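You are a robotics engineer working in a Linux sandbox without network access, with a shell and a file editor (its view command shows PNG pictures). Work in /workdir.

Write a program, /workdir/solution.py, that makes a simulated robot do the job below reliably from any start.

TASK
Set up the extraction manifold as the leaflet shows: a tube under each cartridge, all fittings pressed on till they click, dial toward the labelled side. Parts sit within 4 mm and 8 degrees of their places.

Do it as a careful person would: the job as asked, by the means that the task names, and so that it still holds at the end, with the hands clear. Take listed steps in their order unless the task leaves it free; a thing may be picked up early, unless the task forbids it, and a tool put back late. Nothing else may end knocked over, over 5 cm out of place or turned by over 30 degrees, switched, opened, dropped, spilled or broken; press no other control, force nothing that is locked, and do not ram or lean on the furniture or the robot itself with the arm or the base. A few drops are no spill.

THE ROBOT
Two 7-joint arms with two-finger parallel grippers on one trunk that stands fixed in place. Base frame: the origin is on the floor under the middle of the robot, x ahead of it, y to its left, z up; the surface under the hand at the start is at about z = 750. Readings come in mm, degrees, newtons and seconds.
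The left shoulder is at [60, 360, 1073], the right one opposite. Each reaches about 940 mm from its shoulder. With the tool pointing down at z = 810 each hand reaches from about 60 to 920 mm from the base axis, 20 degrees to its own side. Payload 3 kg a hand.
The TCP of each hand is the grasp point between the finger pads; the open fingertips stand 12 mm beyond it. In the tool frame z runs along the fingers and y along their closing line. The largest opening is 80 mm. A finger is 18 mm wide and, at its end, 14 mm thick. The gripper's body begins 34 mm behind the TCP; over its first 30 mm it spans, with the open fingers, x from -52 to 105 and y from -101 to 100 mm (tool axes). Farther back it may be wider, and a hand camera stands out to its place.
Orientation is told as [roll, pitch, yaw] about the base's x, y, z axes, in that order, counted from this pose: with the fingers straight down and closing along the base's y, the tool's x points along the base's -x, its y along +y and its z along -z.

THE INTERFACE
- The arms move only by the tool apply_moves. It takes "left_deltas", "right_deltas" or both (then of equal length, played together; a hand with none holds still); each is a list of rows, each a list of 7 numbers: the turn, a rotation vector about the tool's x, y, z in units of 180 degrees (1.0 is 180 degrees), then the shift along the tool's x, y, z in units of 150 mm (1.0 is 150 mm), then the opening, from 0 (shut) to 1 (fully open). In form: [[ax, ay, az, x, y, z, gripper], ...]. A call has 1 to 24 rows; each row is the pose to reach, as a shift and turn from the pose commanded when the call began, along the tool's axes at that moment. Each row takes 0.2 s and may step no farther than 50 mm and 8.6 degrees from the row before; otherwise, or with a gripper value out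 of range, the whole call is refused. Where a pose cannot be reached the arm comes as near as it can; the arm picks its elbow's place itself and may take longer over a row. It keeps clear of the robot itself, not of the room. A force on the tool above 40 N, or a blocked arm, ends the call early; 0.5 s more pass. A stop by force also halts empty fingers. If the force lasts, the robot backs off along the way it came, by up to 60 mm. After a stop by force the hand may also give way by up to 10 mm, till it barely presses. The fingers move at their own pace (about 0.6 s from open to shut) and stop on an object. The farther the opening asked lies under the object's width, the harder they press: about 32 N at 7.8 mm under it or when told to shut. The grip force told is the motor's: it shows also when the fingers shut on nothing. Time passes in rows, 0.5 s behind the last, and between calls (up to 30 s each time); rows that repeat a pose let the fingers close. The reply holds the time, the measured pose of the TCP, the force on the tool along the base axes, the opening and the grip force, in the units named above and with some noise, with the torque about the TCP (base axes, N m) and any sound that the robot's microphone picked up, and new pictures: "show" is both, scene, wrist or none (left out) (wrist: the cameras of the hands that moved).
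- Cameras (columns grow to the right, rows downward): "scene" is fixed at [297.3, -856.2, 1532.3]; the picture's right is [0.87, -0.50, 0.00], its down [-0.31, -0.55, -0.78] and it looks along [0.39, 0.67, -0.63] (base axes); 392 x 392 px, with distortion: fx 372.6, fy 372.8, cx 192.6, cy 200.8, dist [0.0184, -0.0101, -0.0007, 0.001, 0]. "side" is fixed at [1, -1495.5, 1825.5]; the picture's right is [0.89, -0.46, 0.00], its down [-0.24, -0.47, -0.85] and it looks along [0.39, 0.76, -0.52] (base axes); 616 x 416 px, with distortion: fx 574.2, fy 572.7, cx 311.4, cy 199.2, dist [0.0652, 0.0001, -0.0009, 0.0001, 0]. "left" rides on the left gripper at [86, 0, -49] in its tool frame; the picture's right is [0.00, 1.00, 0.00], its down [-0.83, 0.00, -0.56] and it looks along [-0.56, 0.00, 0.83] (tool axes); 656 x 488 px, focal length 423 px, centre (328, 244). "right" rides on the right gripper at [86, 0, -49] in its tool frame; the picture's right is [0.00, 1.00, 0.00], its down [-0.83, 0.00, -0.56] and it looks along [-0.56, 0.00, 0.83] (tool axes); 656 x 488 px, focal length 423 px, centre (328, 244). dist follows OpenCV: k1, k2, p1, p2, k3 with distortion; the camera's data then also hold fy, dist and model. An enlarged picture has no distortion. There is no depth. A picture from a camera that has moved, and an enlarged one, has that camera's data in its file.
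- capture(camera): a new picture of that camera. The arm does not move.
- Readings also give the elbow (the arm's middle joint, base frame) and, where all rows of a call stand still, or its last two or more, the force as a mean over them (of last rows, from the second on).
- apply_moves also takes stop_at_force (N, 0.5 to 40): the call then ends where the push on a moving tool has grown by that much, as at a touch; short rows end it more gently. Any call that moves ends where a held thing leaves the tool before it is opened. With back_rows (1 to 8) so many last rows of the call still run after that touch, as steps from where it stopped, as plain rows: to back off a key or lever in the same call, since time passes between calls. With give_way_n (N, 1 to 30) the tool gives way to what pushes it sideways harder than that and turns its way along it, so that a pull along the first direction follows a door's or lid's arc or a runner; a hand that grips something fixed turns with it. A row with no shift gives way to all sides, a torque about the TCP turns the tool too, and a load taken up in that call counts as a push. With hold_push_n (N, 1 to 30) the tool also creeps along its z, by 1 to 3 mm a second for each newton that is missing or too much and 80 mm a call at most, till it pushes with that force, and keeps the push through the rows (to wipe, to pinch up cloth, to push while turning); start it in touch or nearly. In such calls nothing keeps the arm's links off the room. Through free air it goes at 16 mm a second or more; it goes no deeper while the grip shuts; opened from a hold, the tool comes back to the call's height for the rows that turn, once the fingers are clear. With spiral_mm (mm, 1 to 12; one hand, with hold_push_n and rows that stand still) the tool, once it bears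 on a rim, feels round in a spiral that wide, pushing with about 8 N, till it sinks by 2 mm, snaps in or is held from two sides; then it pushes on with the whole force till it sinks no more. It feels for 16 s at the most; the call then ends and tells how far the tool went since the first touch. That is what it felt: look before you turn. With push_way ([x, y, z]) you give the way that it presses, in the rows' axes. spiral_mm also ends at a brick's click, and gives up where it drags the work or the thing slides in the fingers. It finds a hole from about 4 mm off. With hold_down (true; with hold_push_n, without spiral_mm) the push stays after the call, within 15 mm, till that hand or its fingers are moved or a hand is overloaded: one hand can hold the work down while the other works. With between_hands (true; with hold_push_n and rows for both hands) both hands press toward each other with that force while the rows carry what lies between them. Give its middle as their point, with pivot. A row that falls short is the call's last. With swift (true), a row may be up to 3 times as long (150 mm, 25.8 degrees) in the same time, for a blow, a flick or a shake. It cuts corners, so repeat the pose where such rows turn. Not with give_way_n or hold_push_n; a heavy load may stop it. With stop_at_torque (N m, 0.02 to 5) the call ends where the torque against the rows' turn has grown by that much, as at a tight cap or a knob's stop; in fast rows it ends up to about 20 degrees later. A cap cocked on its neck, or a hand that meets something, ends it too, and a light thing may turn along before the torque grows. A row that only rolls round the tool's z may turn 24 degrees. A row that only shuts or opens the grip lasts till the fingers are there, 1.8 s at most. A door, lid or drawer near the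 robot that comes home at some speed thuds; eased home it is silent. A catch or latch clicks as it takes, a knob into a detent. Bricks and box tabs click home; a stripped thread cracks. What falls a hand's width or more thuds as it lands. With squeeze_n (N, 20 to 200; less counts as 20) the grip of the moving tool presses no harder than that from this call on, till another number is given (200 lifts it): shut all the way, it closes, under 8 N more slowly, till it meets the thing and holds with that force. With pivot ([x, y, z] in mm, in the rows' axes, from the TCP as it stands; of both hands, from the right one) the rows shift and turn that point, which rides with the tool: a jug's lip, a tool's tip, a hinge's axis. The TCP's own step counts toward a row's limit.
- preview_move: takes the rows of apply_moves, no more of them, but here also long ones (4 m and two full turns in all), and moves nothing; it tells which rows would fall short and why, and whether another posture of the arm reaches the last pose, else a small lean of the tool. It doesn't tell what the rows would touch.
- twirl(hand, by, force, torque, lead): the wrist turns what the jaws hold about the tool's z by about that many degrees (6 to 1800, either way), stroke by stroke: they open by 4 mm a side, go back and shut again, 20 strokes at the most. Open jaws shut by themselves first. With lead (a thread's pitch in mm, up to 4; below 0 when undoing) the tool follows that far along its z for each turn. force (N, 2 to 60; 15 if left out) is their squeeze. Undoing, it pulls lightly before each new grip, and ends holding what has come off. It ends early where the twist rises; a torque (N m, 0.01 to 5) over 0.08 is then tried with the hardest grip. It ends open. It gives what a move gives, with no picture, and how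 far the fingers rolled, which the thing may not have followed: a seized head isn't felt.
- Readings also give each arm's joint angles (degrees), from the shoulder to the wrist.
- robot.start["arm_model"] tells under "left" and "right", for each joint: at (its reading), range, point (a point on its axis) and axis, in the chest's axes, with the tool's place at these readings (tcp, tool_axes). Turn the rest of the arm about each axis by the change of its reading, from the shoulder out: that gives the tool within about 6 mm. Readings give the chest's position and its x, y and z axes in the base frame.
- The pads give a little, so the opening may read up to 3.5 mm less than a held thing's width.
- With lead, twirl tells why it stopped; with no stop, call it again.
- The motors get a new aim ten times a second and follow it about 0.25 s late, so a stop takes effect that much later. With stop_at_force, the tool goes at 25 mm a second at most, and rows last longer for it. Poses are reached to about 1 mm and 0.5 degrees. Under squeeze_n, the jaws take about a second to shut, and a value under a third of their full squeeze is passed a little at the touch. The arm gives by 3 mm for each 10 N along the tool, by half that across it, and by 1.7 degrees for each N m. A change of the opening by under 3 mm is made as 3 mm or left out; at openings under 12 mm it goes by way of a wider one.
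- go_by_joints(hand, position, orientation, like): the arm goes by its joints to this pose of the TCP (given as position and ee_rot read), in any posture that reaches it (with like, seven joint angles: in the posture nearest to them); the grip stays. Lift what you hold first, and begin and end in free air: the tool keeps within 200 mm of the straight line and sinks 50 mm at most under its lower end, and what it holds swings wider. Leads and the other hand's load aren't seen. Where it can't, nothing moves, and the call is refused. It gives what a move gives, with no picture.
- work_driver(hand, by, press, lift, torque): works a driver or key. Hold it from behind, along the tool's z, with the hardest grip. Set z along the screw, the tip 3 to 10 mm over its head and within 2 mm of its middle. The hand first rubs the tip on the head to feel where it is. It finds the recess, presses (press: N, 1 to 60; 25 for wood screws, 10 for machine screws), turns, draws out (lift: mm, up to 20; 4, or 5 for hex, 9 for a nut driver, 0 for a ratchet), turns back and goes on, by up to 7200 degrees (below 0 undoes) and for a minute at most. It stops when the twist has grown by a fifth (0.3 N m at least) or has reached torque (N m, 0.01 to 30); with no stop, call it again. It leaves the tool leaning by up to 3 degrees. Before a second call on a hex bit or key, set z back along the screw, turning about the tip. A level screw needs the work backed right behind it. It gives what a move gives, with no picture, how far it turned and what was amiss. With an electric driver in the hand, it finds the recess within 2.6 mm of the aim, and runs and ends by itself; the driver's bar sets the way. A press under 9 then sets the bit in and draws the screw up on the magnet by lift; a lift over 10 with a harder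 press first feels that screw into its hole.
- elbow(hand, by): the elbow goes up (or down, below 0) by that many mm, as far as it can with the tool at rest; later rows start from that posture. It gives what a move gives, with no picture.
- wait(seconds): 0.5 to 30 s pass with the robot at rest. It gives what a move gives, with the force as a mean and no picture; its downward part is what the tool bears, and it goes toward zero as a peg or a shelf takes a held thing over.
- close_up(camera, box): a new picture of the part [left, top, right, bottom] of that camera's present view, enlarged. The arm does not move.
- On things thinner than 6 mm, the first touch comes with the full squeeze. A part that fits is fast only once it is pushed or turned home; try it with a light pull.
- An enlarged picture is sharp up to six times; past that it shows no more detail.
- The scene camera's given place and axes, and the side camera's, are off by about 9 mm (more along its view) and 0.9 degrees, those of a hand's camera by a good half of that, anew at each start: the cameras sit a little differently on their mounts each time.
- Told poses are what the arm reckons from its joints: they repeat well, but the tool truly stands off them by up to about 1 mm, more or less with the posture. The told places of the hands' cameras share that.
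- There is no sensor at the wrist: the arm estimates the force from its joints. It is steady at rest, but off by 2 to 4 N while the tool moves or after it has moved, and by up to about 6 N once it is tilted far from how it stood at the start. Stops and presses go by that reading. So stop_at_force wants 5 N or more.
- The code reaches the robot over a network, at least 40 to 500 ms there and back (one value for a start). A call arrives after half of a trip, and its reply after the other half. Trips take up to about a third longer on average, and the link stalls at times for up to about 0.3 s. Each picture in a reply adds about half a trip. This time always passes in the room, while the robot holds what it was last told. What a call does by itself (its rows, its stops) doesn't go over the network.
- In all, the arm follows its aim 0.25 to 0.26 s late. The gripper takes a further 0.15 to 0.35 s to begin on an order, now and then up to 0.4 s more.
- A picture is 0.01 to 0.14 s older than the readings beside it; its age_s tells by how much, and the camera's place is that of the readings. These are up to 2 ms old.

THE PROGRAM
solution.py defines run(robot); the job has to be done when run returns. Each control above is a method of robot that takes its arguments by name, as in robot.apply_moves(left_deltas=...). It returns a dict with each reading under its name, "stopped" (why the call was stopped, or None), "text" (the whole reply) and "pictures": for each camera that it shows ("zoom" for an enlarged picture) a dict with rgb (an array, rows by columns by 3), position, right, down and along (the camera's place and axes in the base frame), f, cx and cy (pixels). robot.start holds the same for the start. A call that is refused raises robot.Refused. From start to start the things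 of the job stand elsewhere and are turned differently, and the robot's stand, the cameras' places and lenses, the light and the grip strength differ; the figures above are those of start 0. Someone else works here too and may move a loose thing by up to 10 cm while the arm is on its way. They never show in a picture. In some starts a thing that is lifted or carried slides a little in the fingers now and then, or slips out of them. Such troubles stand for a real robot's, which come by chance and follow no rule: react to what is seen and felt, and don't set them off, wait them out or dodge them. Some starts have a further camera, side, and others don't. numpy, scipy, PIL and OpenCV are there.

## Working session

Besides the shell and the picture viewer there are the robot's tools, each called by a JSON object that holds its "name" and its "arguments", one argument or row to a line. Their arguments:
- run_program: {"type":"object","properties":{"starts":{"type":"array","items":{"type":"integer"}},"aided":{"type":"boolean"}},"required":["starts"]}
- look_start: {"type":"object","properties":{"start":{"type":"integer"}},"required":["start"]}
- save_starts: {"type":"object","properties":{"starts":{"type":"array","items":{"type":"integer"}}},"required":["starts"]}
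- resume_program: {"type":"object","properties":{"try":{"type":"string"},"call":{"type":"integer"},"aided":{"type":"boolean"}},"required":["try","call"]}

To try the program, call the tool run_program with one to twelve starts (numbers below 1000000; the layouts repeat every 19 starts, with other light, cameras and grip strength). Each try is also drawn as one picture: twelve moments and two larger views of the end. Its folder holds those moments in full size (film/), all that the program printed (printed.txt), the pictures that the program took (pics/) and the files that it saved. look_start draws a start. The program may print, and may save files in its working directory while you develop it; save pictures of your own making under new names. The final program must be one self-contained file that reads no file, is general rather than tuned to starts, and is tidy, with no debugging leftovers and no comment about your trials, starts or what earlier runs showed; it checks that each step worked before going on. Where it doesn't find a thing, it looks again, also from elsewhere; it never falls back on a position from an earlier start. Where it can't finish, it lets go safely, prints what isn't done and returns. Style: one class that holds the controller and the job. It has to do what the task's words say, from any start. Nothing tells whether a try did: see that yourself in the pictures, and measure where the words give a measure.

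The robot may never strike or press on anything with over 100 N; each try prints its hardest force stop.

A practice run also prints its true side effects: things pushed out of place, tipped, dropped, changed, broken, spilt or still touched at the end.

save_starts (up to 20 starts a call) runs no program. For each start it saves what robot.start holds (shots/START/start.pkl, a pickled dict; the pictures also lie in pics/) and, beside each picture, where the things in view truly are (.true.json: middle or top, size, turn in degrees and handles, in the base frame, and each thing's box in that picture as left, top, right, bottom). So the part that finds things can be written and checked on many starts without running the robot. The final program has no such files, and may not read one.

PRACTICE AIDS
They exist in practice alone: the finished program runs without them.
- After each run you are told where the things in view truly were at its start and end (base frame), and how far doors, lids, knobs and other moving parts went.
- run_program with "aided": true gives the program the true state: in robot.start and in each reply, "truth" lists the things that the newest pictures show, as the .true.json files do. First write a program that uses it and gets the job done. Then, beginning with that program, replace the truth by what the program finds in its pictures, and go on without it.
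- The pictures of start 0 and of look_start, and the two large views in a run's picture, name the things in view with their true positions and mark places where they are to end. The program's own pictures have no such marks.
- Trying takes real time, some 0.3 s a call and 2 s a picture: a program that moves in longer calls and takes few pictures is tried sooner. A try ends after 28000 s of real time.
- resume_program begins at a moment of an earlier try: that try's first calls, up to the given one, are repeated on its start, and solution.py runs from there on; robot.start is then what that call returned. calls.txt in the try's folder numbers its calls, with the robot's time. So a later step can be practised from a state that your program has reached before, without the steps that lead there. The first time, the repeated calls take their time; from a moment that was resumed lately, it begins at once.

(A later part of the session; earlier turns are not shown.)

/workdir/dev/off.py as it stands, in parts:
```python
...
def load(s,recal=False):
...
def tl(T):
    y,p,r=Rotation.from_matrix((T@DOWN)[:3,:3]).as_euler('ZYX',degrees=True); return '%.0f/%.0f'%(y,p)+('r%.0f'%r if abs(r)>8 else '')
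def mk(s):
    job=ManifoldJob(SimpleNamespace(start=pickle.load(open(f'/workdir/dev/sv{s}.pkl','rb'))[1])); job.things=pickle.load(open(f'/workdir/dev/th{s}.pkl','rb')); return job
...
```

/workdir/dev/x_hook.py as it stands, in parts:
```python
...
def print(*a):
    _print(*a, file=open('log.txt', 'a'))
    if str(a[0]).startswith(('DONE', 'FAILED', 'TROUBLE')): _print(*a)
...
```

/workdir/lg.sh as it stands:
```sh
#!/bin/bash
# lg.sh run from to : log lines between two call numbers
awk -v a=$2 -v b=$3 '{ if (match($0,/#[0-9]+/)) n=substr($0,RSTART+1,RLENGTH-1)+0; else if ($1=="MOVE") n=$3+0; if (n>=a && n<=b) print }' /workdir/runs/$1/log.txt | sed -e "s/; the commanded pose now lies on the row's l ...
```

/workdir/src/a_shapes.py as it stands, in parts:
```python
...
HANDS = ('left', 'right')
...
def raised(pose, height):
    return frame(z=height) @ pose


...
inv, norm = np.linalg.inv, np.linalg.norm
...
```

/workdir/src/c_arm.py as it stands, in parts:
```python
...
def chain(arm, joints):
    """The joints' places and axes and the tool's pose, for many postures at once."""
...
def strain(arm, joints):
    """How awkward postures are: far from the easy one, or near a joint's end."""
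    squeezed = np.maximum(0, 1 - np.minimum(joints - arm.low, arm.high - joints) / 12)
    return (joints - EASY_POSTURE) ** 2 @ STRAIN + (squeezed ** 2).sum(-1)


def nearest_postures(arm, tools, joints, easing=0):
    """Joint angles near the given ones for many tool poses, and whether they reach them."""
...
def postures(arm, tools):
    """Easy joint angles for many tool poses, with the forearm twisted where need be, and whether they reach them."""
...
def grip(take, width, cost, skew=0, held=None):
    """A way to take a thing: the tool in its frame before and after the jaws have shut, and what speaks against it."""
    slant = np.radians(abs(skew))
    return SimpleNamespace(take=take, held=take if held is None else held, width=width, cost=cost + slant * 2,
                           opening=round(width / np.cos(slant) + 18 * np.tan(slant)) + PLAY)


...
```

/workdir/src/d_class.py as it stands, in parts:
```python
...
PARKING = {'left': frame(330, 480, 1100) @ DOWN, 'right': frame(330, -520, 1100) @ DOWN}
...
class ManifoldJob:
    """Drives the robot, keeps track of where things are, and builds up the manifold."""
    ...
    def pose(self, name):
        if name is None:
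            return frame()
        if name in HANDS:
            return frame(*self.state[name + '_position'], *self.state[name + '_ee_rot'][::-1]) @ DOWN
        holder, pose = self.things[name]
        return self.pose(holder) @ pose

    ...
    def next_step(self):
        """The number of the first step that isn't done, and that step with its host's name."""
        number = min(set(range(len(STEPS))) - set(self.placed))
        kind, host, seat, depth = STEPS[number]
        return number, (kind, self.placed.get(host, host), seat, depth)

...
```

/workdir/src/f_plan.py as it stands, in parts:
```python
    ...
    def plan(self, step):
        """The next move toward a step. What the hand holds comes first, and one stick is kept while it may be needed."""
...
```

```bash
cd /workdir; W=200 ./lg.sh 022_start110 44 50; echo; W=200 ./lg.sh 022_start110 264 271; echo;  W=200 ./lg.sh 022_start110 396 402; echo; W=200 ./lg.sh 022_start112 310 316; echo; W=200 ./lg.sh 022_start116 200 207;
```

```text
 #44 t80 r n1 p[ 521.7 -210.1 766.4] F[0.4 0.8 0.2] o10.5 g38 
 #45 t82 r n8 sw p[ 521.9 -211.5 1026.6] F[ 2.5 0.4 -3.4] o10.5 g38 
 refused go_by_joints it found no way there; nothing moved [ 71.1 44.8 -4.5 66.3 -40.2 57.7 -95.2]
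 joints [ 43.5 15.2 1. 107.1 -50.6 45.9 -88.5] asked [ 45. 15.3 -0.6 107.1 -50.2 45.5 -88.5]
 #46 t84 r go_by n0 p[ 589.7 66.5 1062.3] F[ 2.3 -0.7 -2.1] o10.5 g38 
 refused go_by_joints it found no way there; nothing moved [ 71.1 44.8 -4.5 66.3 -40.2 57.7 -95.2]
 joints [ 56.3 29.9 -0.7 86.8 -45.9 52. -91.7] asked [ 57.3 30. -1.8 86.7 -45.4 51.8 -91.8]
 #47 t85 r go_by n0 p[ 547.1 217. 1050.8] F[ 2.3 0.5 -2.1] o10.5 g38 
 refused go_by_joints it found no way there; nothing moved [ 71.1 44.8 -4.5 66.3 -40.2 57.7 -95.2]
 joints [ 62.6 37.2 -1.2 76.7 -44.1 55. -93. ] asked [ 63.7 37.3 -2.6 76.6 -43.1 54.8 -93.4]
 #48 t86 r go_by n0 p[ 504. 287.8 1040.1] F[ 1.2 -0.5 -1.2] o10.5 g38 
 refused go_by_joints it found no way there; nothing moved [ 71.1 44.8 -4.5 66.3 -40.2 57.7 -95.2]
TROUBLE step 0 call 48 the right arm was stopped on its way: it found no way there; nothing moved
 #49 t87 r n1 p[ 503.7 288. 1040.1] F[ 1. -0.3 -1.4] o10.5 g37 
 #50 t88 r n2 sw p[ 503.8 288. 1054.9] F[ 2. -0.1 -1.2] o10.5 g38 
 joints [ 23. -13.9 1.4 141.5 0.2 52.7 24.3] asked [ 23.2 -14.1 1.2 141.6 0.4 52.4 24.2]

 #264 t423 l n3 p[457.7 3.9 780.9] F[-1.4 1.2 3.4] o21.9 g0 
 #265 t424 l n5 {F10} p[464.8 20.7 765.9] F[-2.2 -0.8 2.9] o21.9 g0 
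 #266 t426 l n1 p[465. 20.6 766.3] F[-2.6 -0.3 2. ] o10.8 g38 
 #267 t428 l n9 sw p[ 464.5 20.9 1076.1] F[-1.8 -0.1 2.3] o10.8 g38 
 refused go_by_joints it found no way there; nothing moved [ 37.8 17.7 -3.5 135.8 -94.2 27.1 -205. ]
 joints [ 32.2 16.1 14.1 120.6 -70. 63.1 -124.4] asked [ 32.5 16. 13.6 120.6 -69.8 62.8 -124.4]
 #268 t431 l go_by n0 p[552.7 40.2 967.2] F[-1.3 -0.6 2.8] o10.8 g37 
 joints [ 36.8 17.7 -2.4 135.8 -94.3 27.6 -204.8] asked [ 37.8 17.7 -3.5 135.8 -94.2 27.1 -205. ]
 #269 t434 l go_by n0 p[501.5 81.7 842.8] F[ 0.7 -0.2 0.7] o10.8 g38 
 #270 t435 l n3 sw p[500.7 82.3 842.1] F[-0.2 0.8 -0.2] o10.8 g38 
TROUBLE step 9 call 270 the left arm does not get there
 #271 t436 l n1 p[500.9 82.5 842.2] F[-0.5 0.8 -0.1] o10.8 g38 

 #396 t637 r n3 p[418.9 153.3 780.4] F[ 0.1 -1.2 2.6] o22.1 g0 
 #397 t638 r n5 {F10} p[414. 172.1 765.5] F[-0.9 0.9 2.2] o22.1 g0 
 #398 t640 r n1 p[414.6 172.4 765.8] F[-1.1 1.3 1.9] o10.8 g38 
 #399 t642 r n9 sw p[ 414. 172.8 1075.4] F[-1. 0.2 0.3] o10.8 g38 
 joints [ 37.6 30.8 9.8 116.8 -86.1 31. -205.3] asked [ 36.6 31. 11. 116.8 -86.9 31.7 -205. ]
 #400 t650 r go_by n0 p[502.6 83.7 834.3] F[ 1.1 0.1 -0.5] o10.8 g39 
 #401 t651 r n5 sw p[502.1 83.5 833.9] F[ 1.1 1. -1.4] o10.8 g38 
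TROUBLE step 12 call 401 the right arm does not get there
 #402 t652 r n1 p[501.7 83.9 833.9] F[ 1.1 1.1 -1.2] o10.8 g38 

 #311 t530 r n11 sw p[ 330.5 -519.9 1099.9] F[ 1.4 -0.1 -0.5] o79.9 g0 
 found {'tube': 5, 'cartridge': 5, 'stopcock': 5, 'plug': 1, 'gauge': 1, 'rack': 1, 'tank': 1, 'lid': 1, 'carrier': 1}
MOVE call 311 t530 step 10: stopcock 4 left -128/51>-31/-40 to rack [0. 0. 5.] cost 1.0 
 #312 t532 l n1 sw p[ 549.5 63.2 1078.3] F[ 1.6 -1.7 0.9] o22.2 g0 
 refused go_by_joints it found no way there; nothing moved [ 72.7 44.4 -8.6 58.4 -38.9 102.3 -62.7]
 joints [ 46. 24. 1. 85.7 -15.6 82.7 15.3] asked [ 47.3 23.9 -0.7 85.9 -15.1 82.4 15. ]
 #313 t535 l go_by n0 p[ 533.9 -69.2 1061.5] F[ 1.6 -2.3 -0.2] o22.2 g0 
 refused go_by_joints it found no way there; nothing moved [ 72.7 44.4 -8.6 58.4 -38.9 102.3 -62.7]
 joints [ 58.5 33.9 -2.6 72.4 -27.9 92.4 -23.6] asked [ 59.3 34.2 -3.8 72. -27.2 92.5 -23.7]
 #314 t537 l go_by n0 p[ 508.1 -134.8 1062.1] F[ 0.9 -2.8 0.5] o22.2 g0 
 refused go_by_joints it found no way there; nothing moved [ 72.7 44.4 -8.6 58.4 -38.9 102.3 -62.7]
 joints [ 64.7 39.1 -4.3 65.4 -34.1 97.6 -43. ] asked [ 65.6 39.1 -5.6 65.4 -33.4 97.4 -43.1]
 #315 t539 l go_by n0 p[ 487.5 -168.9 1067.6] F[ 0.7 -2.9 0.8] o22.2 g0 
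 refused go_by_joints it found no way there; nothing moved [ 72.7 44.4 -8.6 58.4 -38.9 102.3 -62.7]
TROUBLE step 10 call 315 the left arm was stopped on its way: it found no way there; nothing moved
 #316 t544 l n21 sw p[ 328.2 479.5 1098.8] F[ 0.9 -1. 1.5] o22.2 g0 

 #200 t385 r n3 p[464.8 22.8 781.8] F[ 0.4 0.5 -0.4] o22.6 g0 
 #201 t387 r n5 {F10} p[480.4 13.2 765.4] F[ 0.2 0.9 -0.2] o22.6 g0 
 #202 t389 r n1 p[480.2 13.4 765.6] F[0.5 0.6 0.3] o10.9 g38 
 #203 t394 r n24 sw p[550.4 -15. 840. ] F[ 2.1 0.1 -0.6] o10.9 g38 
 #204 t395 r n1 sw p[550.5 -15. 840.2] F[ 2.1 0.2 -0.5] o10.9 g38 
 joints [ 40.1 26.4 -6.1 122.3 -93.8 19.4 -204.4] asked [ 40.8 26.4 -6.8 122.3 -93. 19.1 -205. ]
 #205 t397 r go_by n0 p[552.9 -15.9 842.9] F[ 0.5 -0.1 -1. ] o10.9 g38 
 #206 t398 r n4 sw p[552.5 -15.6 843.3] F[ 0.8 -0.3 -1.5] o10.9 g38 
TROUBLE step 8 call 206 the right arm does not get there
 #207 t399 r n1 p[552.7 -15.9 843.5] F[ 0.5 0. -1.4] o10.9 g38 
```

```bash
cd /workdir; for r in 110 112 116 119 120; do echo == $r; grep -E "MOVE|TROUBLE" runs/022_start$r/log.txt | grep -B1 -A1 -E "not get there|no way there" | cut -c1-150; done; grep -h "refused" runs/022_*/log.txt | sort | uniq -c | sort -rn | cut -c1-150; grep -c go_by runs/022_*/log.txt; python - <<'E'
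import pickle
st=pickle.load(open('/workdir/dev/sv0.pkl','rb'))[1]
print(st['arm_model']['left']['range'], st['arm_model']['right']['range'])
E
```

```text
== 110
MOVE call 37 t68 step 0: stopcock 3 right 152/40>-178/40 to rack [-102.4  269.1    6. ] cost 3.6 
TROUBLE step 0 call 48 the right arm was stopped on its way: it found no way there; nothing moved
MOVE call 72 t128 step 0: stopcock 3 left -165/46>64/-44 to rack [0. 0. 5.] cost 2.3 
--
MOVE call 260 t412 step 9: stopcock 2 left -111/51>13/-39 to rack [0. 0. 5.] cost 2.1 
TROUBLE step 9 call 270 the left arm does not get there
MOVE call 302 t482 step 9: stopcock 2 left -106/0>-66/-0 to lid [ 0. 25. 20.] cost 0.2 
--
MOVE call 391 t626 step 12: plug 1 right -74/51>-0/-39 to rack [0. 0. 5.] cost 2.4 
TROUBLE step 12 call 401 the right arm does not get there
MOVE call 430 t695 step 12: plug 1 right 30/-0>69/0 to lid [  0. -81.  20.] cost 0.4 
== 112
MOVE call 311 t530 step 10: stopcock 4 left -128/51>-31/-40 to rack [0. 0. 5.] cost 1.0 
TROUBLE step 10 call 315 the left arm was stopped on its way: it found no way there; nothing moved
MOVE call 329 t560 step 10: stopcock 4 left -129/51>-32/-40 to rack [0. 0. 5.] cost 2.5 
TROUBLE step 10 call 333 the left arm was stopped on its way: it found no way there; nothing moved
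MOVE call 351 t592 step 10: stopcock 4 left -129/-0>-129/-1 to rack [-66.  -27.5   6. ] cost 1.2 
== 116
MOVE call 195 t375 step 8: stopcock 5 right 152/51>-2/-39 to rack [0. 0. 5.] cost 1.5 
TROUBLE step 8 call 206 the right arm does not get there
MOVE call 237 t455 step 8: stopcock 5 right 44/0>58/-0 to lid [ 0. 53. 20.] cost 0.1 
--
MOVE call 358 t701 step 12: plug 1 left -142/52>-15/-38 to rack [0. 0. 5.] cost 2.0 
TROUBLE step 12 call 365 the left arm was stopped on its way: it found no way there; nothing moved
MOVE call 381 t750 step 12: plug 1 left -143/52>-15/-39 to rack [0. 0. 5.] cost 3.4 
== 119
MOVE call 199 t316 step 7: stopcock 4 right -179/46>11/-44 to rack [0. 0. 5.] cost 3.1 
TROUBLE step 7 call 204 the right arm was stopped on its way: it found no way there; nothing moved
MOVE call 220 t349 step 7: stopcock 4 right -180/46>10/-44 to rack [0. 0. 5.] cost 4.5 
TROUBLE step 7 call 224 the right arm was stopped on its way: it found no way there; nothing moved
MOVE call 240 t382 step 7: stopcock 5 left 48/51>11/-40 to rack [0. 0. 5.] cost 1.9 
--
MOVE call 338 t542 step 9: stopcock 1 right 132/51>27/-39 to rack [0. 0. 5.] cost 1.3 
TROUBLE step 9 call 341 the right arm was stopped on its way: it found no way there; nothing moved
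MOVE call 355 t570 step 9: stopcock 1 right 132/51>26/-39 to rack [0. 0. 5.] cost 2.8 
== 120
MOVE call 246 t438 step 10: stopcock 2 left 41/52>-2/-38 to rack [0. 0. 5.] cost 2.3 
TROUBLE step 10 call 257 the left arm does not get there
MOVE call 290 t527 step 10: stopcock 2 right 44/-0>101/-0 to lid [  0. -25.  20.] cost 0.4 
      4       refused go_by_joints it found no way there; nothing moved [ 76.   38.   -8.2  70.3 -44.5  91.1 -66.2]
      4       refused go_by_joints it found no way there; nothing moved [ 73.   44.1  -5.8  64.5 -45.   61.2 -91.7]
      4       refused go_by_joints it found no way there; nothing moved [ 72.9  43.6  -5.7  65.3 -45.3  60.4 -91.9]
      4       refused go_by_joints it found no way there; nothing moved [ 72.7  44.4  -8.6  58.4 -38.9 102.3 -62.7]
      4       refused go_by_joints it found no way there; nothing moved [ 72.7  43.6  -8.5  59.7 -39.1 101.5 -62.7]
      4       refused go_by_joints it found no way there; nothing moved [ 71.1  44.8  -4.5  66.3 -40.2  57.7 -95.2]
      3       refused go_by_joints it found no way there; nothing moved [ 76.7  11.6 -26.2 133.5 113.9 -29.  -67.9]
      3       refused go_by_joints it found no way there; nothing moved [ 66.4  16.2 -12.5 130.4 105.9 -29.  -59.6]
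      3       refused go_by_joints it found no way there; nothing moved [ 64.8  19.6 -13.5 123.  114.1 -28.3 -69.9]
      3       refused go_by_joints it found no way there; nothing moved [ 56.6  31.5 -10.6 106.6 105.9 -29.  -67.5]
      2       refused go_by_joints it found no way there; nothing moved [126.4  43.8 -93.7 121.9   4.9  61.4  87.3]
      2       refused go_by_joints it found no way there; nothing moved [ 88.1  20.2 -23.1 132.3 108.6 -28.8 -51.6]
      2       refused go_by_joints it found no way there; nothing moved [ 87.2  27.5 -34.3 127.6 114.5 -28.4 -50.7]
      2       refused go_by_joints it found no way there; nothing moved [ 85.5  20.3 -30.6 135.2 110.8 -28.9 -48.4]
      2       refused go_by_joints it found no way there; nothing moved [ 78.7  26.8 -15.5 124.7 107.9 -28.8 -52.3]
      2       refused go_by_joints it found no way there; nothing moved [ 77.9  38.9  -7.4  67.  -39.1 101.1 -59.2]
      2       refused go_by_joints it found no way there; nothing moved [ 76.1  33.2 -13.5 127.5  98.  -29.  -34.2]
      2       refused go_by_joints it found no way there; nothing moved [ 74.7  31.4 -11.8 121.8 104.3 -29.  -48.3]
      2       refused go_by_joints it found no way there; nothing moved [ 74.6  34.   -7.7  73.2 -28.9  93.5 -18.7]
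      2       refused go_by_joints it found no way there; nothing moved [ 73.9  34.7 -10.5 122.4  98.1 -28.9 -39.9]
      2       refused go_by_joints it found no way there; nothing moved [ 64.9  32.   -6.2 119.9  98.  -29.  -48.5]
      2       refused go_by_joints it found no way there; nothing moved [ 63.2  35.9  -4.6 118.3  94.2 -29.  -44.2]
      2       refused go_by_joints it found no way there; nothing moved [  45.4   24.1   -5.7  125.8  -93.2   20.3 -205. ]
      1       refused go_by_joints it found no way there; nothing moved [25.8 29.9 -3.5 85.5  5.1 49.9 80.1]
      1       refused go_by_joints it found no way there; nothing moved [128.9  17.3 -83.8 130.4   9.1  11.6  16.6]
      1       refused go_by_joints it found no way there; nothing moved [123.1  39.2 -84.1 113.9   1.2  57.4  84.4]
      1       refused go_by_joints it found no way there; nothing moved [120.   41.1 -84.2 120.7  -2.2  62.3  99.8]
      1       refused go_by_joints it found no way there; nothing moved [116.8  15.9 -70.2 124.1   5.   13.8  18. ]
      1       refused go_by_joints it found no way there; nothing moved [-12.   -5.5  -1.3 127.6  23.   96.   28.7]
      1       refused go_by_joints it found no way there; nothing moved [ 97.9  32.  -64.9 129.  -43.   39.6 -60.7]
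      1       refused go_by_joints it found no way there; nothing moved [ 94.1  32.3 -55.3 120.  -43.9  35.3 -62.7]
      1       refused go_by_joints it found no way there; nothing moved [ 93.7  19.8 -68.7 121.7  -3.4  16.4  34.8]
      1       refused go_by_joints it found no way there; nothing moved [ 40.8  14.1 -18.8 130.3  67.4  34.4  -3.5]
      1       refused go_by_joints it found no way there; nothing moved [ 30.7   6.3   0.7 118.   49.1  43.8 -90.1]
      1       refused go_by_joints it found no way there; nothing moved [  51.3   22.4  -19.   121.5  -54.9   20.  -179. ]
      1       refused go_by_joints it found no way there; nothing moved [  44.4   17.   -12.5  120.4  -20.2   28.  -149.4]
      1       refused go_by_joints it found no way there; nothing moved [  37.8   17.7   -3.5  135.8  -94.2   27.1 -205. ]
runs/022_start110/log.txt:50
runs/022_start111/log.txt:30
runs/022_start112/log.txt:38
runs/022_start113/log.txt:23
runs/022_start116/log.txt:57
runs/022_start117/log.txt:41
runs/022_start118/log.txt:57
runs/022_start119/log.txt:71
runs/022_start120/log.txt:41
runs/022_start121/log.txt:41
runs/022_start122/log.txt:28
runs/022_start123/log.txt:31
[[-164.0, 164.0], [-99.0, 99.0], [-164.0, 164.0], [6.0, 174.0], [-164.0, 164.0], [-33.0, 179.0], [-209.0, 119.0]] [[-164.0, 164.0], [-99.0, 99.0], [-164.0, 164.0], [6.0, 174.0], [-164.0, 164.0], [-33.0, 179.0], [-209.0, 119.0]]
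```

```bash
cd /workdir; export OMP_NUM_THREADS=1; cat > t81.py <<'E'
exec(open('/workdir/dev/off.py').read())
job=mk(0)
park={h:postures(job.arms[h],PARKING[h][None])[0][0] for h in HANDS}
print(park)
def pts(h,j):
    P,A,T=chain(job.arms[h],np.array(j)[None]); P=P[0]; T=T[0]
    line=[P[1],P[3],P[5],P[6],T[:3,3]]
    return np.vstack([np.linspace(a,b,8) for a,b in zip(line,line[1:])]),T,P
rows=[]
for f in sorted(glob.glob('runs/022_*/log.txt')):
    L=open(f).read().split('\n'); hand=None
    for i,l in enumerate(L):
        m=re.search(r'refused go_by_joints.*\[(.*)\]',l); ok=re.search(r'joints \[.*\] asked \[(.*)\]',l)
        if not (m or ok): continue
        nxt=[re.search(r'#\d+ t\d+ (\w) ',x) for x in L[i:i+8]]; nxt=[x for x in nxt if x]
        if not nxt: continue
        hand={'l':'left','r':'right'}[nxt[0].group(1)]
        j=np.array((m or ok).group(1).split(),float)
        rows.append((f[14:17],hand,tuple(j),bool(ok)))
acc={(r,h,j) for r,h,j,ok in rows if ok}; ref={(r,h,j) for r,h,j,ok in rows if not ok}-acc
def info(h,j):
    p,T,P=pts(h,j); o='left' if h=='right' else 'right'; q,_,_=pts(o,park[o])
    d=norm(p[:,None]-q[None],axis=2); a,b=np.unravel_index(d.argmin(),d.shape)
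    return d.min(),a,b,T,P
print('never accepted')
for r,h,j in sorted(ref):
    d,a,b,T,P=info(h,j); print(r,h[0],np.array(j),'other %.0f (%d,%d)'%(d,a,b),'tcp',T[:3,3].round(),tl(T),'elbow',P[3].round(),'wrist',P[5].round())
print('accepted, nearest to other')
for d,r,h,j in sorted((info(h,j)[0],r,h,j) for r,h,j in acc)[:12]:
    d,a,b,T,P=info(h,j); print(r,h[0],np.array(j),'other %.0f (%d,%d)'%(d,a,b),'tcp',T[:3,3].round(),tl(T),'elbow',P[3].round(),'wrist',P[5].round())
print('accepted, j6 lowest')
for r,h,j in sorted(acc,key=lambda e:e[2][5])[:10]:
    d,a,b,T,P=info(h,j); print(r,h[0],np.array(j),'tcp',T[:3,3].round(),tl(T))
E
python t81.py
```

```text
{'left': array([-23.28, -48.85,  -0.59, 156.23,  -0.46,  72.63, -23.51]), 'right': array([-29.16, -44.76,  -1.25, 153.95,  -0.93,  70.81, -29.76])}
never accepted
110 r [ 71.1  44.8  -4.5  66.3 -40.2  57.7 -95.2] other 136 (23,31) tcp [ 443.  355. 1026.] -178/40 elbow [ 157.  -96. 1239.] wrist [ 306.  262. 1179.]
112 l [ 72.7  43.6  -8.5  59.7 -39.1 101.5 -62.7] other 228 (15,14) tcp [ 456. -204. 1078.] -129/51 elbow [ 154.   99. 1245.] wrist [ 311. -261. 1240.]
112 l [ 72.7  44.4  -8.6  58.4 -38.9 102.3 -62.7] other 226 (15,14) tcp [ 456. -204. 1078.] -128/51 elbow [ 155.   97. 1242.] wrist [ 311. -263. 1239.]
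116 l [ 76.   38.   -8.2  70.3 -44.5  91.1 -66.2] other 223 (15,14) tcp [ 436. -229. 1077.] -142/53 elbow [ 134.  112. 1272.] wrist [ 274. -253. 1232.]
119 r [ 72.9  43.6  -5.7  65.3 -45.3  60.4 -91.9] other 132 (23,29) tcp [ 444.  355. 1058.] -179/46 elbow [ 149.  -97. 1245.] wrist [ 294.  265. 1200.]
119 r [ 73.   44.1  -5.8  64.5 -45.   61.2 -91.7] other 132 (23,29) tcp [ 444.  355. 1058.] -180/46 elbow [ 149.  -96. 1243.] wrist [ 293.  267. 1200.]
119 r [ 74.6  34.   -7.7  73.2 -28.9  93.5 -18.7] other 213 (15,14) tcp [ 399.  208. 1065.] 83/29r-27 elbow [ 136. -127. 1289.] wrist [ 283.  235. 1256.]
119 r [ 77.9  38.9  -7.4  67.  -39.1 101.1 -59.2] other 178 (15,14) tcp [ 393.  218. 1078.] 132/51 elbow [ 125. -106. 1267.] wrist [ 248.  266. 1243.]
accepted, nearest to other
110 r [ 63.7  37.3  -2.6  76.6 -43.1  54.8 -93.4] other 218 (23,30) tcp [ 503.  289. 1040.] 177/40 elbow [ 177. -131. 1274.] wrist [ 362.  206. 1194.]
116 l [ 76.   37.5  -8.1  71.2 -44.8  90.5 -66.3] other 224 (15,13) tcp [ 436. -228. 1077.] -143/53 elbow [ 134.  113. 1274.] wrist [ 273. -251. 1231.]
110 r [ 69.8  10.1   4.5 107.2 -61.1  51.9 -83.5] other 225 (31,29) tcp [ 334.  255. 1129.] -167/51 elbow [ 101. -230. 1370.] wrist [ 203.  135. 1267.]
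123 l [ 75.9  33.9  -6.6  80.9 -50.5  72.3 -72.3] other 227 (23,30) tcp [ 425. -270. 1054.] -162/51 elbow [ 129.  125. 1289.] wrist [ 262. -234. 1205.]
118 l [ 80.3  22.1  -3.8  96.8 -45.3  86.2 -55.4] other 230 (15,2) tcp [ 335. -184. 1053.] -146/51 elbow [  98.  169. 1335.] wrist [ 187. -197. 1222.]
119 r [ 77.1  22.5  -4.4  93.6 -49.   80.8 -63.8] other 233 (15,13) tcp [ 382.  202. 1078.] 153/51 elbow [ 110. -169. 1333.] wrist [ 224.  194. 1239.]
119 r [ 72.9  31.5  -7.9  76.3 -23.8  89.6   1.5] other 234 (15,14) tcp [ 402.  204. 1062.] 64/16r-28 elbow [ 140. -139. 1300.] wrist [ 301.  218. 1263.]
119 r [ 73.9  21.6  -4.5  86.1 -42.   99.4 -58. ] other 238 (15,13) tcp [ 399.  138. 1132.] 131/51 elbow [ 120. -177. 1336.] wrist [ 256.  190. 1299.]
119 r [ 76.9  21.2  -4.1  95.7 -50.   79.1 -64.2] other 239 (15,13) tcp [ 380.  200. 1078.] 155/51 elbow [ 109. -175. 1338.] wrist [ 222.  187. 1238.]
110 r [ 73.   25.3  -4.7  87.5 -38.9  98.6 -51.2] other 244 (15,14) tcp [ 398.  132. 1078.] 125/51 elbow [ 128. -162. 1323.] wrist [ 270.  197. 1251.]
118 l [ 72.2  28.4  -3.7  81.2 -29.9 110.9 -39.7] other 246 (15,13) tcp [ 364. -118. 1078.] -108/51 elbow [ 133.  150. 1312.] wrist [ 274. -213. 1261.]
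119 r [ 73.9  29.  -11.6  79.7 -17.1  85.3  20.8] other 249 (23,27) tcp [ 403.  200. 1062.] 45/5r-26 elbow [ 138. -150. 1310.] wrist [ 315.  199. 1269.]
accepted, j6 lowest
116 l [ 66.4  16.2 -12.5 130.4 105.9 -29.  -59.6] tcp [487.  70. 949.] -0/-40
117 l [ 76.7  11.6 -26.2 133.5 113.9 -29.  -67.9] tcp [480. 115. 968.] 2/-39
120 l [ 63.2  35.9  -4.6 118.3  94.2 -29.  -44.2] tcp [497. -12. 850.] -3/-39
120 l [ 64.9  32.   -6.2 119.9  98.  -29.  -48.5] tcp [492.  -7. 875.] -3/-39
118 r [ 76.1  33.2 -13.5 127.5  98.  -29.  -34.2] tcp [448. -21. 849.] -3/-39
118 l [ 74.7  31.4 -11.8 121.8 104.3 -29.  -48.3] tcp [453. -15. 875.] -3/-39
116 l [ 56.6  31.5 -10.6 106.6 105.9 -29.  -67.5] tcp [607.  33. 955.] 0/-47
118 l [ 73.9  34.7 -10.5 122.4  98.1 -28.9 -39.9] tcp [453. -16. 850.] -2/-39
119 l [ 85.5  20.3 -30.6 135.2 110.8 -28.9 -48.4] tcp [460. 109. 925.] 11/-40
118 l [ 88.1  20.2 -23.1 132.3 108.6 -28.8 -51.6] tcp [417.  19. 925.] -4/-40
```

```bash
cd /workdir; export OMP_NUM_THREADS=1; cat t21.py; python - <<'E'
from PIL import Image
import numpy as np,glob
fs=sorted(glob.glob('/workdir/shots/*/pics/000_side.png'))[:4]
print(fs)
ims=[np.array(Image.open(f).convert('RGB')) for f in fs]
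Image.fromarray(np.vstack([np.hstack(ims[:2]),np.hstack(ims[2:4])])).save('/workdir/v.png')
E
```

```text
exec(open('/workdir/dev/off.py').read())
def tl(T):
    y,p,r=Rotation.from_matrix((T@DOWN)[:3,:3]).as_euler('ZYX',degrees=True); return '%.0f/%.0f'%(y,p)+('r%.0f'%r if abs(r)>8 else '')
def dry(job,verbose):
    out=[]; rng=np.random.default_rng(0)
    while len(job.placed)<len(STEPS) and len(out)<70:
        step=len(job.placed)
        kind,host,seat,depth=STEPS[step]
        host=job.placed.get(host,host)
        try: m=job.plan((kind,host,seat,depth))
        except RuntimeError as e:
            if job.held_by(job.working): out.append('FAIL held '+str(e)); break
            left=[n for n in job.things if kind_of(n)==kind and n not in job.placed.values()]
            out.append('FAIL '+str(e)+' '+show(inv(job.pose('rack'))@job.pose(left[0]))[:42])
            job.things[left[0]]=(host,seat); job.placed[step]=left[0]; continue
        a=job.pose(m.name)@m.grip.take; b=job.pose(m.host)@m.seat@m.grip.held; job.working=m.hand; tag=''
        if m.way.any():
            n=m.act.args[0]; job.things[m.name]=(m.hand,inv(m.grip.held)); job.spent.append(b)
            y,p,r=Rotation.from_matrix((b@DOWN)[:3,:3]).as_euler('ZYX',degrees=True)
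            job.state=dict(job.state); job.state[m.hand+'_position']=raised(b,100)[:3,3]; job.state[m.hand+'_ee_rot']=[r,p,y]; job.state[m.hand+'_opening']=m.grip.width-1
            p=job.pose(n); o=min(strokes(kind_of(n),p),key=lambda e:norm(e[0][:3,3]-(job.pose('rack')@m.seat)[:3,3])+norm(e[1]-m.way))[2]
            job.note(n,frame(*(o-carry(p,(0,0,GRIP[kind_of(n)][3]/2)))[:2])@p); tag=' PUSH %s %.0f,%.0f'%(n[:2],*m.way[:2])
        elif m.name=='tank': tag=' DRAW %.0f'%gap(job.pose('tank'),job.pose('rack')@m.seat)[0]; job.note('tank',job.pose('rack')@m.seat); job.drawn=True
        elif not m.depth: job.note(m.name,job.pose('rack')@m.seat)
        else: job.things[m.name]=(m.host,m.seat)
        fin=m.host!='rack'
        if fin: job.placed[step]=m.name
        out.append('%s%s %s %s>%s%s %.1f%s'%(m.name[:2],m.name[-1] if m.name[-1].isdigit() else '',m.hand[0].upper(),tl(a),tl(b),'' if fin else ' @%.0f,%.0f'%tuple(m.seat[:2,3]),m.cost,tag))
    return len(out),' | '.join(out if verbose else [o for o in out if any(k in o for k in('FAIL','PUSH','DRAW','ga1')) or float(o.split()[-1])>4])
if __name__=='__main__':
  for s in map(int,sys.argv[1:]):
    job=ManifoldJob(SimpleNamespace(start=pickle.load(open(f'dev/sv{s}.pkl','rb'))[1])); job.things=pickle.load(open(f'dev/th{s}.pkl','rb'))
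    t0=time.time(); r=dry(job,len(sys.argv)<4)
    print(s,'rack %.0f,%.0f'%tuple(job.pose('rack')[:2,3]),'t %.0f'%(time.time()-t0),*r,flush=True)
['/workdir/shots/0/pics/000_side.png', '/workdir/shots/1/pics/000_side.png', '/workdir/shots/10/pics/000_side.png', '/workdir/shots/11/pics/000_side.png']
```

View /workdir/v.png

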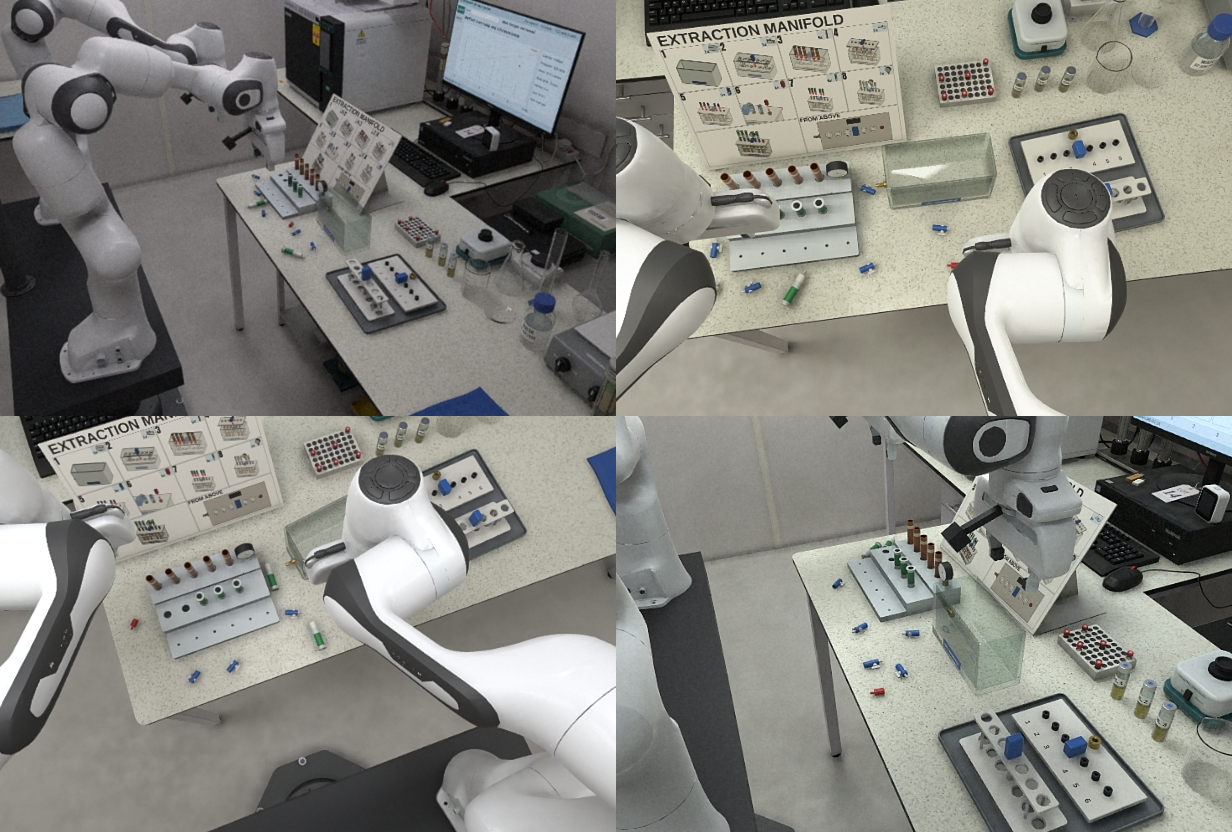

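```bash
cd /workdir; export OMP_NUM_THREADS=1; cat > t82.py <<'E'
exec(open('/workdir/dev/off.py').read())
for s,px in ((11,[(120,165),(170,148)]),(0,[(160,238),(205,222)])):
    c=json.load(open(f'shots/{s}/pics/000_side.json'))
    R=np.c_[c['right'],c['down'],c['along']]
    for u in px:
        r=R@[(u[0]-c['cx'])/c['f'],(u[1]-c['cy'])/c['f'],1]; p=np.array(c['position']); print(s,p+r*(-p[2]/r[2]), mk(s).pose('rack')[:2,3])
def st(run,n):
    job=ManifoldJob.__new__(ManifoldJob); vars(job).update(pickle.load(open(f'runs/{run}/state{n:04d}.pkl','rb'))[1])
    job.state=dict(pickle.load(open('dev/sv0.pkl','rb'))[1]); return job
for run,n in (('022_start110',260),('022_start110',391),('022_start116',195),('022_start120',246)):
    job=st(run,n); m=job.plan(job.next_step()[1]); b=job.pose(m.host)@m.seat@m.grip.held; arm=job.arms[m.hand]
    print(run,n,m.name,m.hand,tl(b),b[:3,3],'cost %.1f'%m.cost)
    for h in (0,53,150,250):
        j,r=postures(arm,raised(b,h)[None]); print('   h',h,j[0].round(),r,'%.2f'%strain(arm,j)[0])
    rng=np.random.default_rng(0); seeds=rng.uniform(arm.low,arm.high,(300,7)); seeds[:,:4]=j[0,:4]
    j,r=nearest_postures(arm,np.array([raised(b,53)]*300),seeds,60); j=j[r]; c=strain(arm,j)
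    seen=[]
    for k in np.argsort(c):
        if all(np.abs(j[k]-o).max()>25 for o in seen): seen.append(j[k]); print('      alt',j[k].round(),'%.2f'%c[k])
        if len(seen)>2: break
E
python t82.py
```

```text
11 [ 235.84 1581.39    0.  ] [512.78  34.  ]
11 [ 494.31 1647.96    0.  ] [512.78  34.  ]
0 [ 431.97 1169.75    0.  ] [662.16 -16.18]
0 [ 700.9  1209.05    0.  ] [662.16 -16.18]
022_start110 260 stopcock 2 left 13/-39 [502.09  81.76 789.92] cost 2.1
   h 0 [ 88.  50. -35. 122. 112. -14. -34.] [ True] 1.27
   h 53 [  36.   18.   -2.  136.  -95.   28. -205.] [False] 1.85
   h 150 [ 33.   3.   2. 140. -77.  29. 115.] [ True] 1.69
   h 250 [ 31.  -9.   5. 141. -57.  34.  94.] [ True] 0.48
      alt [104.  44. -55. 144.  31.  -6.  44.] 1.12
      alt [  97.   53.  -65.  117. -142.  -18. -148.] 2.40
      alt [-55. -82. 110. 136.  96.  31.   4.] 2.94
022_start110 391 plug 1 right -0/-39 [502.12  84.18 781.5 ] cost 2.4
   h 0 [ 94.  53. -47. 122. -19.  -1.  86.] [ True] 0.99
   h 53 [  39.   31.    8.  117.  -86.   31. -205.] [False] 1.78
   h 150 [ 49.  18.  -2. 121. -68.  29. 106.] [ True] 0.67
   h 250 [ 48.   8.   1. 122. -55.  35.  91.] [ True] 0.45
      alt [102.  50. -51. 125.  15.   2.  54.] 0.96
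      alt [  94.   64.  -59.   88. -148.  -29. -139.] 3.42
022_start116 195 stopcock 5 right -2/-39 [552.83 -15.69 790.03] cost 1.5
   h 0 [ 86.  50. -45. 130.   1. -12.  60.] [ True] 0.92
   h 53 [  39.   26.   -5.  122.  -94.   20. -205.] [False] 1.88
   h 150 [ 35.  13.  -0. 128. -75.  23. 104.] [ True] 0.67
   h 250 [ 35.   2.   2. 129. -56.  28.  84.] [ True] 0.45
      alt [ 91.  44. -46. 131.  27.  -7.  33.] 0.89
      alt [  86.   53.  -58.  103. -139.  -19. -161.] 2.23
022_start120 246 stopcock 2 left -2/-38 [502.9  -16.18 789.94] cost 2.3
   h 0 [ 94.  49. -47. 133.  -3. -12.  66.] [ True] 0.99
   h 53 [  43.   24.   -3.  126.  -94.   21. -205.] [False] 1.88
   h 150 [ 40.  11.   0. 131. -75.  23. 105.] [ True] 0.70
   h 250 [ 39.  -1.   3. 132. -55.  29.  85.] [ True] 0.45
      alt [ 99.  43. -48. 135.  28.  -7.  35.] 0.94
      alt [  94.   52.  -58.  106. -142.  -18. -158.] 2.27
```

```bash
cd /workdir; W=190 ./lg.sh 022_start111 372 383; echo; grep -n "stopped in\|stopped (" runs/022_start112/log.txt runs/022_start118/log.txt | grep -v FORCE | cut -c1-260; echo; W=190 ./lg.sh 022_start118 500 512;
```

```text
 #373 t602 r n24 {F24} p[ 621.5 -283.7 921.9] F[ 0.6 -0.6 1.3] o10.6 g41 stopped in row 20: FORCE {'heard': 'snap', 'stops so far': '1, the hardest at 40 N'}
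 #374 t604 r n1 p[ 621.3 -283.8 920.7] F[ 0.9 -0.9 -1.1] o33.7 g0 {'stops so far': '1, the hardest at 40 N'}
 #375 t605 r n4 p[ 620.7 -283.5 966.3] F[ 1.1 0.4 -0.1] o33.7 g0 {'stops so far': '1, the hardest at 40 N'}
 fit v376 stopcock 0.80 d[-0.2 -0.9 1. ] r[ 0.3 -0.9 3.8]
MOVE call 376 t605 step 11: stopcock 1 right 85/-0>85/-0 to rack [-78.2 202.3 6. ] cost 1.7 
 #377 t611 r n15 sw p[502.5 198. 824.5] F[ 1.2 -0.9 -1.6] o21.7 g0 {'stops so far': '1, the hardest at 40 N'}
 fit v378 stopcock 0.86 d[0.4 1.2 0.2] r[ 0.2 -2. -0.7]
 #379 t612 r n3 p[498.6 198.1 787.2] F[-1.1 -1.1 0.5] o21.7 g0 {'stops so far': '1, the hardest at 40 N'}
 #380 t614 r n5 {F10} p[500.4 199.1 766.5] F[-0.1 -0.7 4.2] o21.7 g0 {'stops so far': '1, the hardest at 40 N', 'T': [0.0, -0.03, 0.01]}
 #381 t616 r n3 p[498.1 197.4 819.1] F[ 1. -1.3 -2.2] o21.7 g0 {'stops so far': '1, the hardest at 40 N'}
TROUBLE step 11 call 381 the hand met something on its way to the stopcock
 #382 t621 r n24 sw p[ 330.2 -519.8 1099.2] F[ 0.3 -1.2 -0.5] o21.7 g0 {'stops so far': '1, the hardest at 40 N'}
 #383 t623 l n6 sw p[ 459.5 149.6 1111.1] F[-1.1 -1. 0.2] o79.9 g0 {'stops so far': '1, the hardest at 40 N'}

runs/022_start112/log.txt:405:   #362 t615 l apply n1  p[ 524.  -121.7  762.5] F[ 2.  -2.1  1.8] o27.8 g0 stopped in row 1 (left hand): the force on the tool passed its limit at 40 N (the readings are from after the stop) {'stops so far': '1, the hardest at 40
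runs/022_start118/log.txt:434:   #377 t674 l apply n1  p[378.5 -73.2 762.7] F[ 1.  -0.3 -0.6] o22.9 g0 stopped in row 1 (left hand): the force on the tool passed its limit at 40 N (the readings are from after the stop) {'stops so far': '1, the hardest at 40 N'

 #500 t897 l n4 p[529. 34.6 858.4] F[ 2.4 -0.4 -0.3] o37.0 g0 {'stops so far': '1, the hardest at 40 N'}
 fit v501 cartridge 0.88 d[0.1 0.3 0.3] r[ 0.2 0.3 -0. ]
MOVE call 501 t897 step 15: cartridge 5 left -30/0>-90/0 to stopcock 2 [ 0. 0. 29.] cost 0.2 
 #502 t901 l n7 sw p[ 530.3 35.1 1133.2] F[ 2.1 0.3 -0.2] o26.1 g0 {'stops so far': '1, the hardest at 40 N'}
 joints [ 28.8 3.2 6.7 105.1 -0.3 71.9 5.8] asked [ 34.3 3.2 1.1 105.1 -0.1 72. 5.5]
 #503 t904 l go_by n0 p[ 530.9 25.3 1134. ] F[ 0. -0.7 -0.2] o26.1 g0 {'stops so far': '1, the hardest at 40 N'}
 #504 t906 l n7 sw p[529.7 26.1 870. ] F[ 0.4 -1.2 0.5] o26.1 g0 {'stops so far': '1, the hardest at 40 N'}
 fit v505 cartridge 0.88 d[-0.4 0.7 0. ] r[ 0.4 -0. -0.8]
 #506 t908 l n3 p[530.5 25.5 835.4] F[-0.2 -0.3 1. ] o26.1 g0 {'stops so far': '1, the hardest at 40 N'}
 #507 t910 l n5 {F10} p[529.7 26.1 810.1] F[ 1.7 -0.7 1.2] o26.1 g0 {'stops so far': '1, the hardest at 40 N'}
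 #508 t911 l n1 p[529.7 26.1 810.3] F[ 1.6 -0.7 1.4] o14.5 g38 {'stops so far': '1, the hardest at 40 N'}
 #509 t916 l n19 sw p[ 565.5 -189.4 993.1] F[ 0.1 -0.4 1.1] o14.5 g38 {'stops so far': '1, the hardest at 40 N'}
 fit v510 cartridge 0.76 d[ 0.2 -0.2 0.2] r[-0.2 -0. 0.1]
 fit v510 stopcock 0.00 d[0. 0. 0.] r[-0. -0. 0.]
TROUBLE step 15 call 510 the stopcock is not where it was
 #511 t917 l n1 p[ 565.5 -189.3 993.3] F[ 0.3 -0.5 0.8] o14.5 g38 {'stops so far': '1, the hardest at 40 N'}
 #512 t921 l n17 sw p[529.7 25.5 883.6] F[0.2 0. 0.4] o14.5 g38 {'stops so far': '1, the hardest at 40 N'}
 fit v513 cartridge 0.81 d[0.4 0.1 0.1] r[ 0. -0.3 0.1]
 fit v513 rack 0.45 d[-0.4 0.9 -0. ] r[-0. 0. 0.]
```

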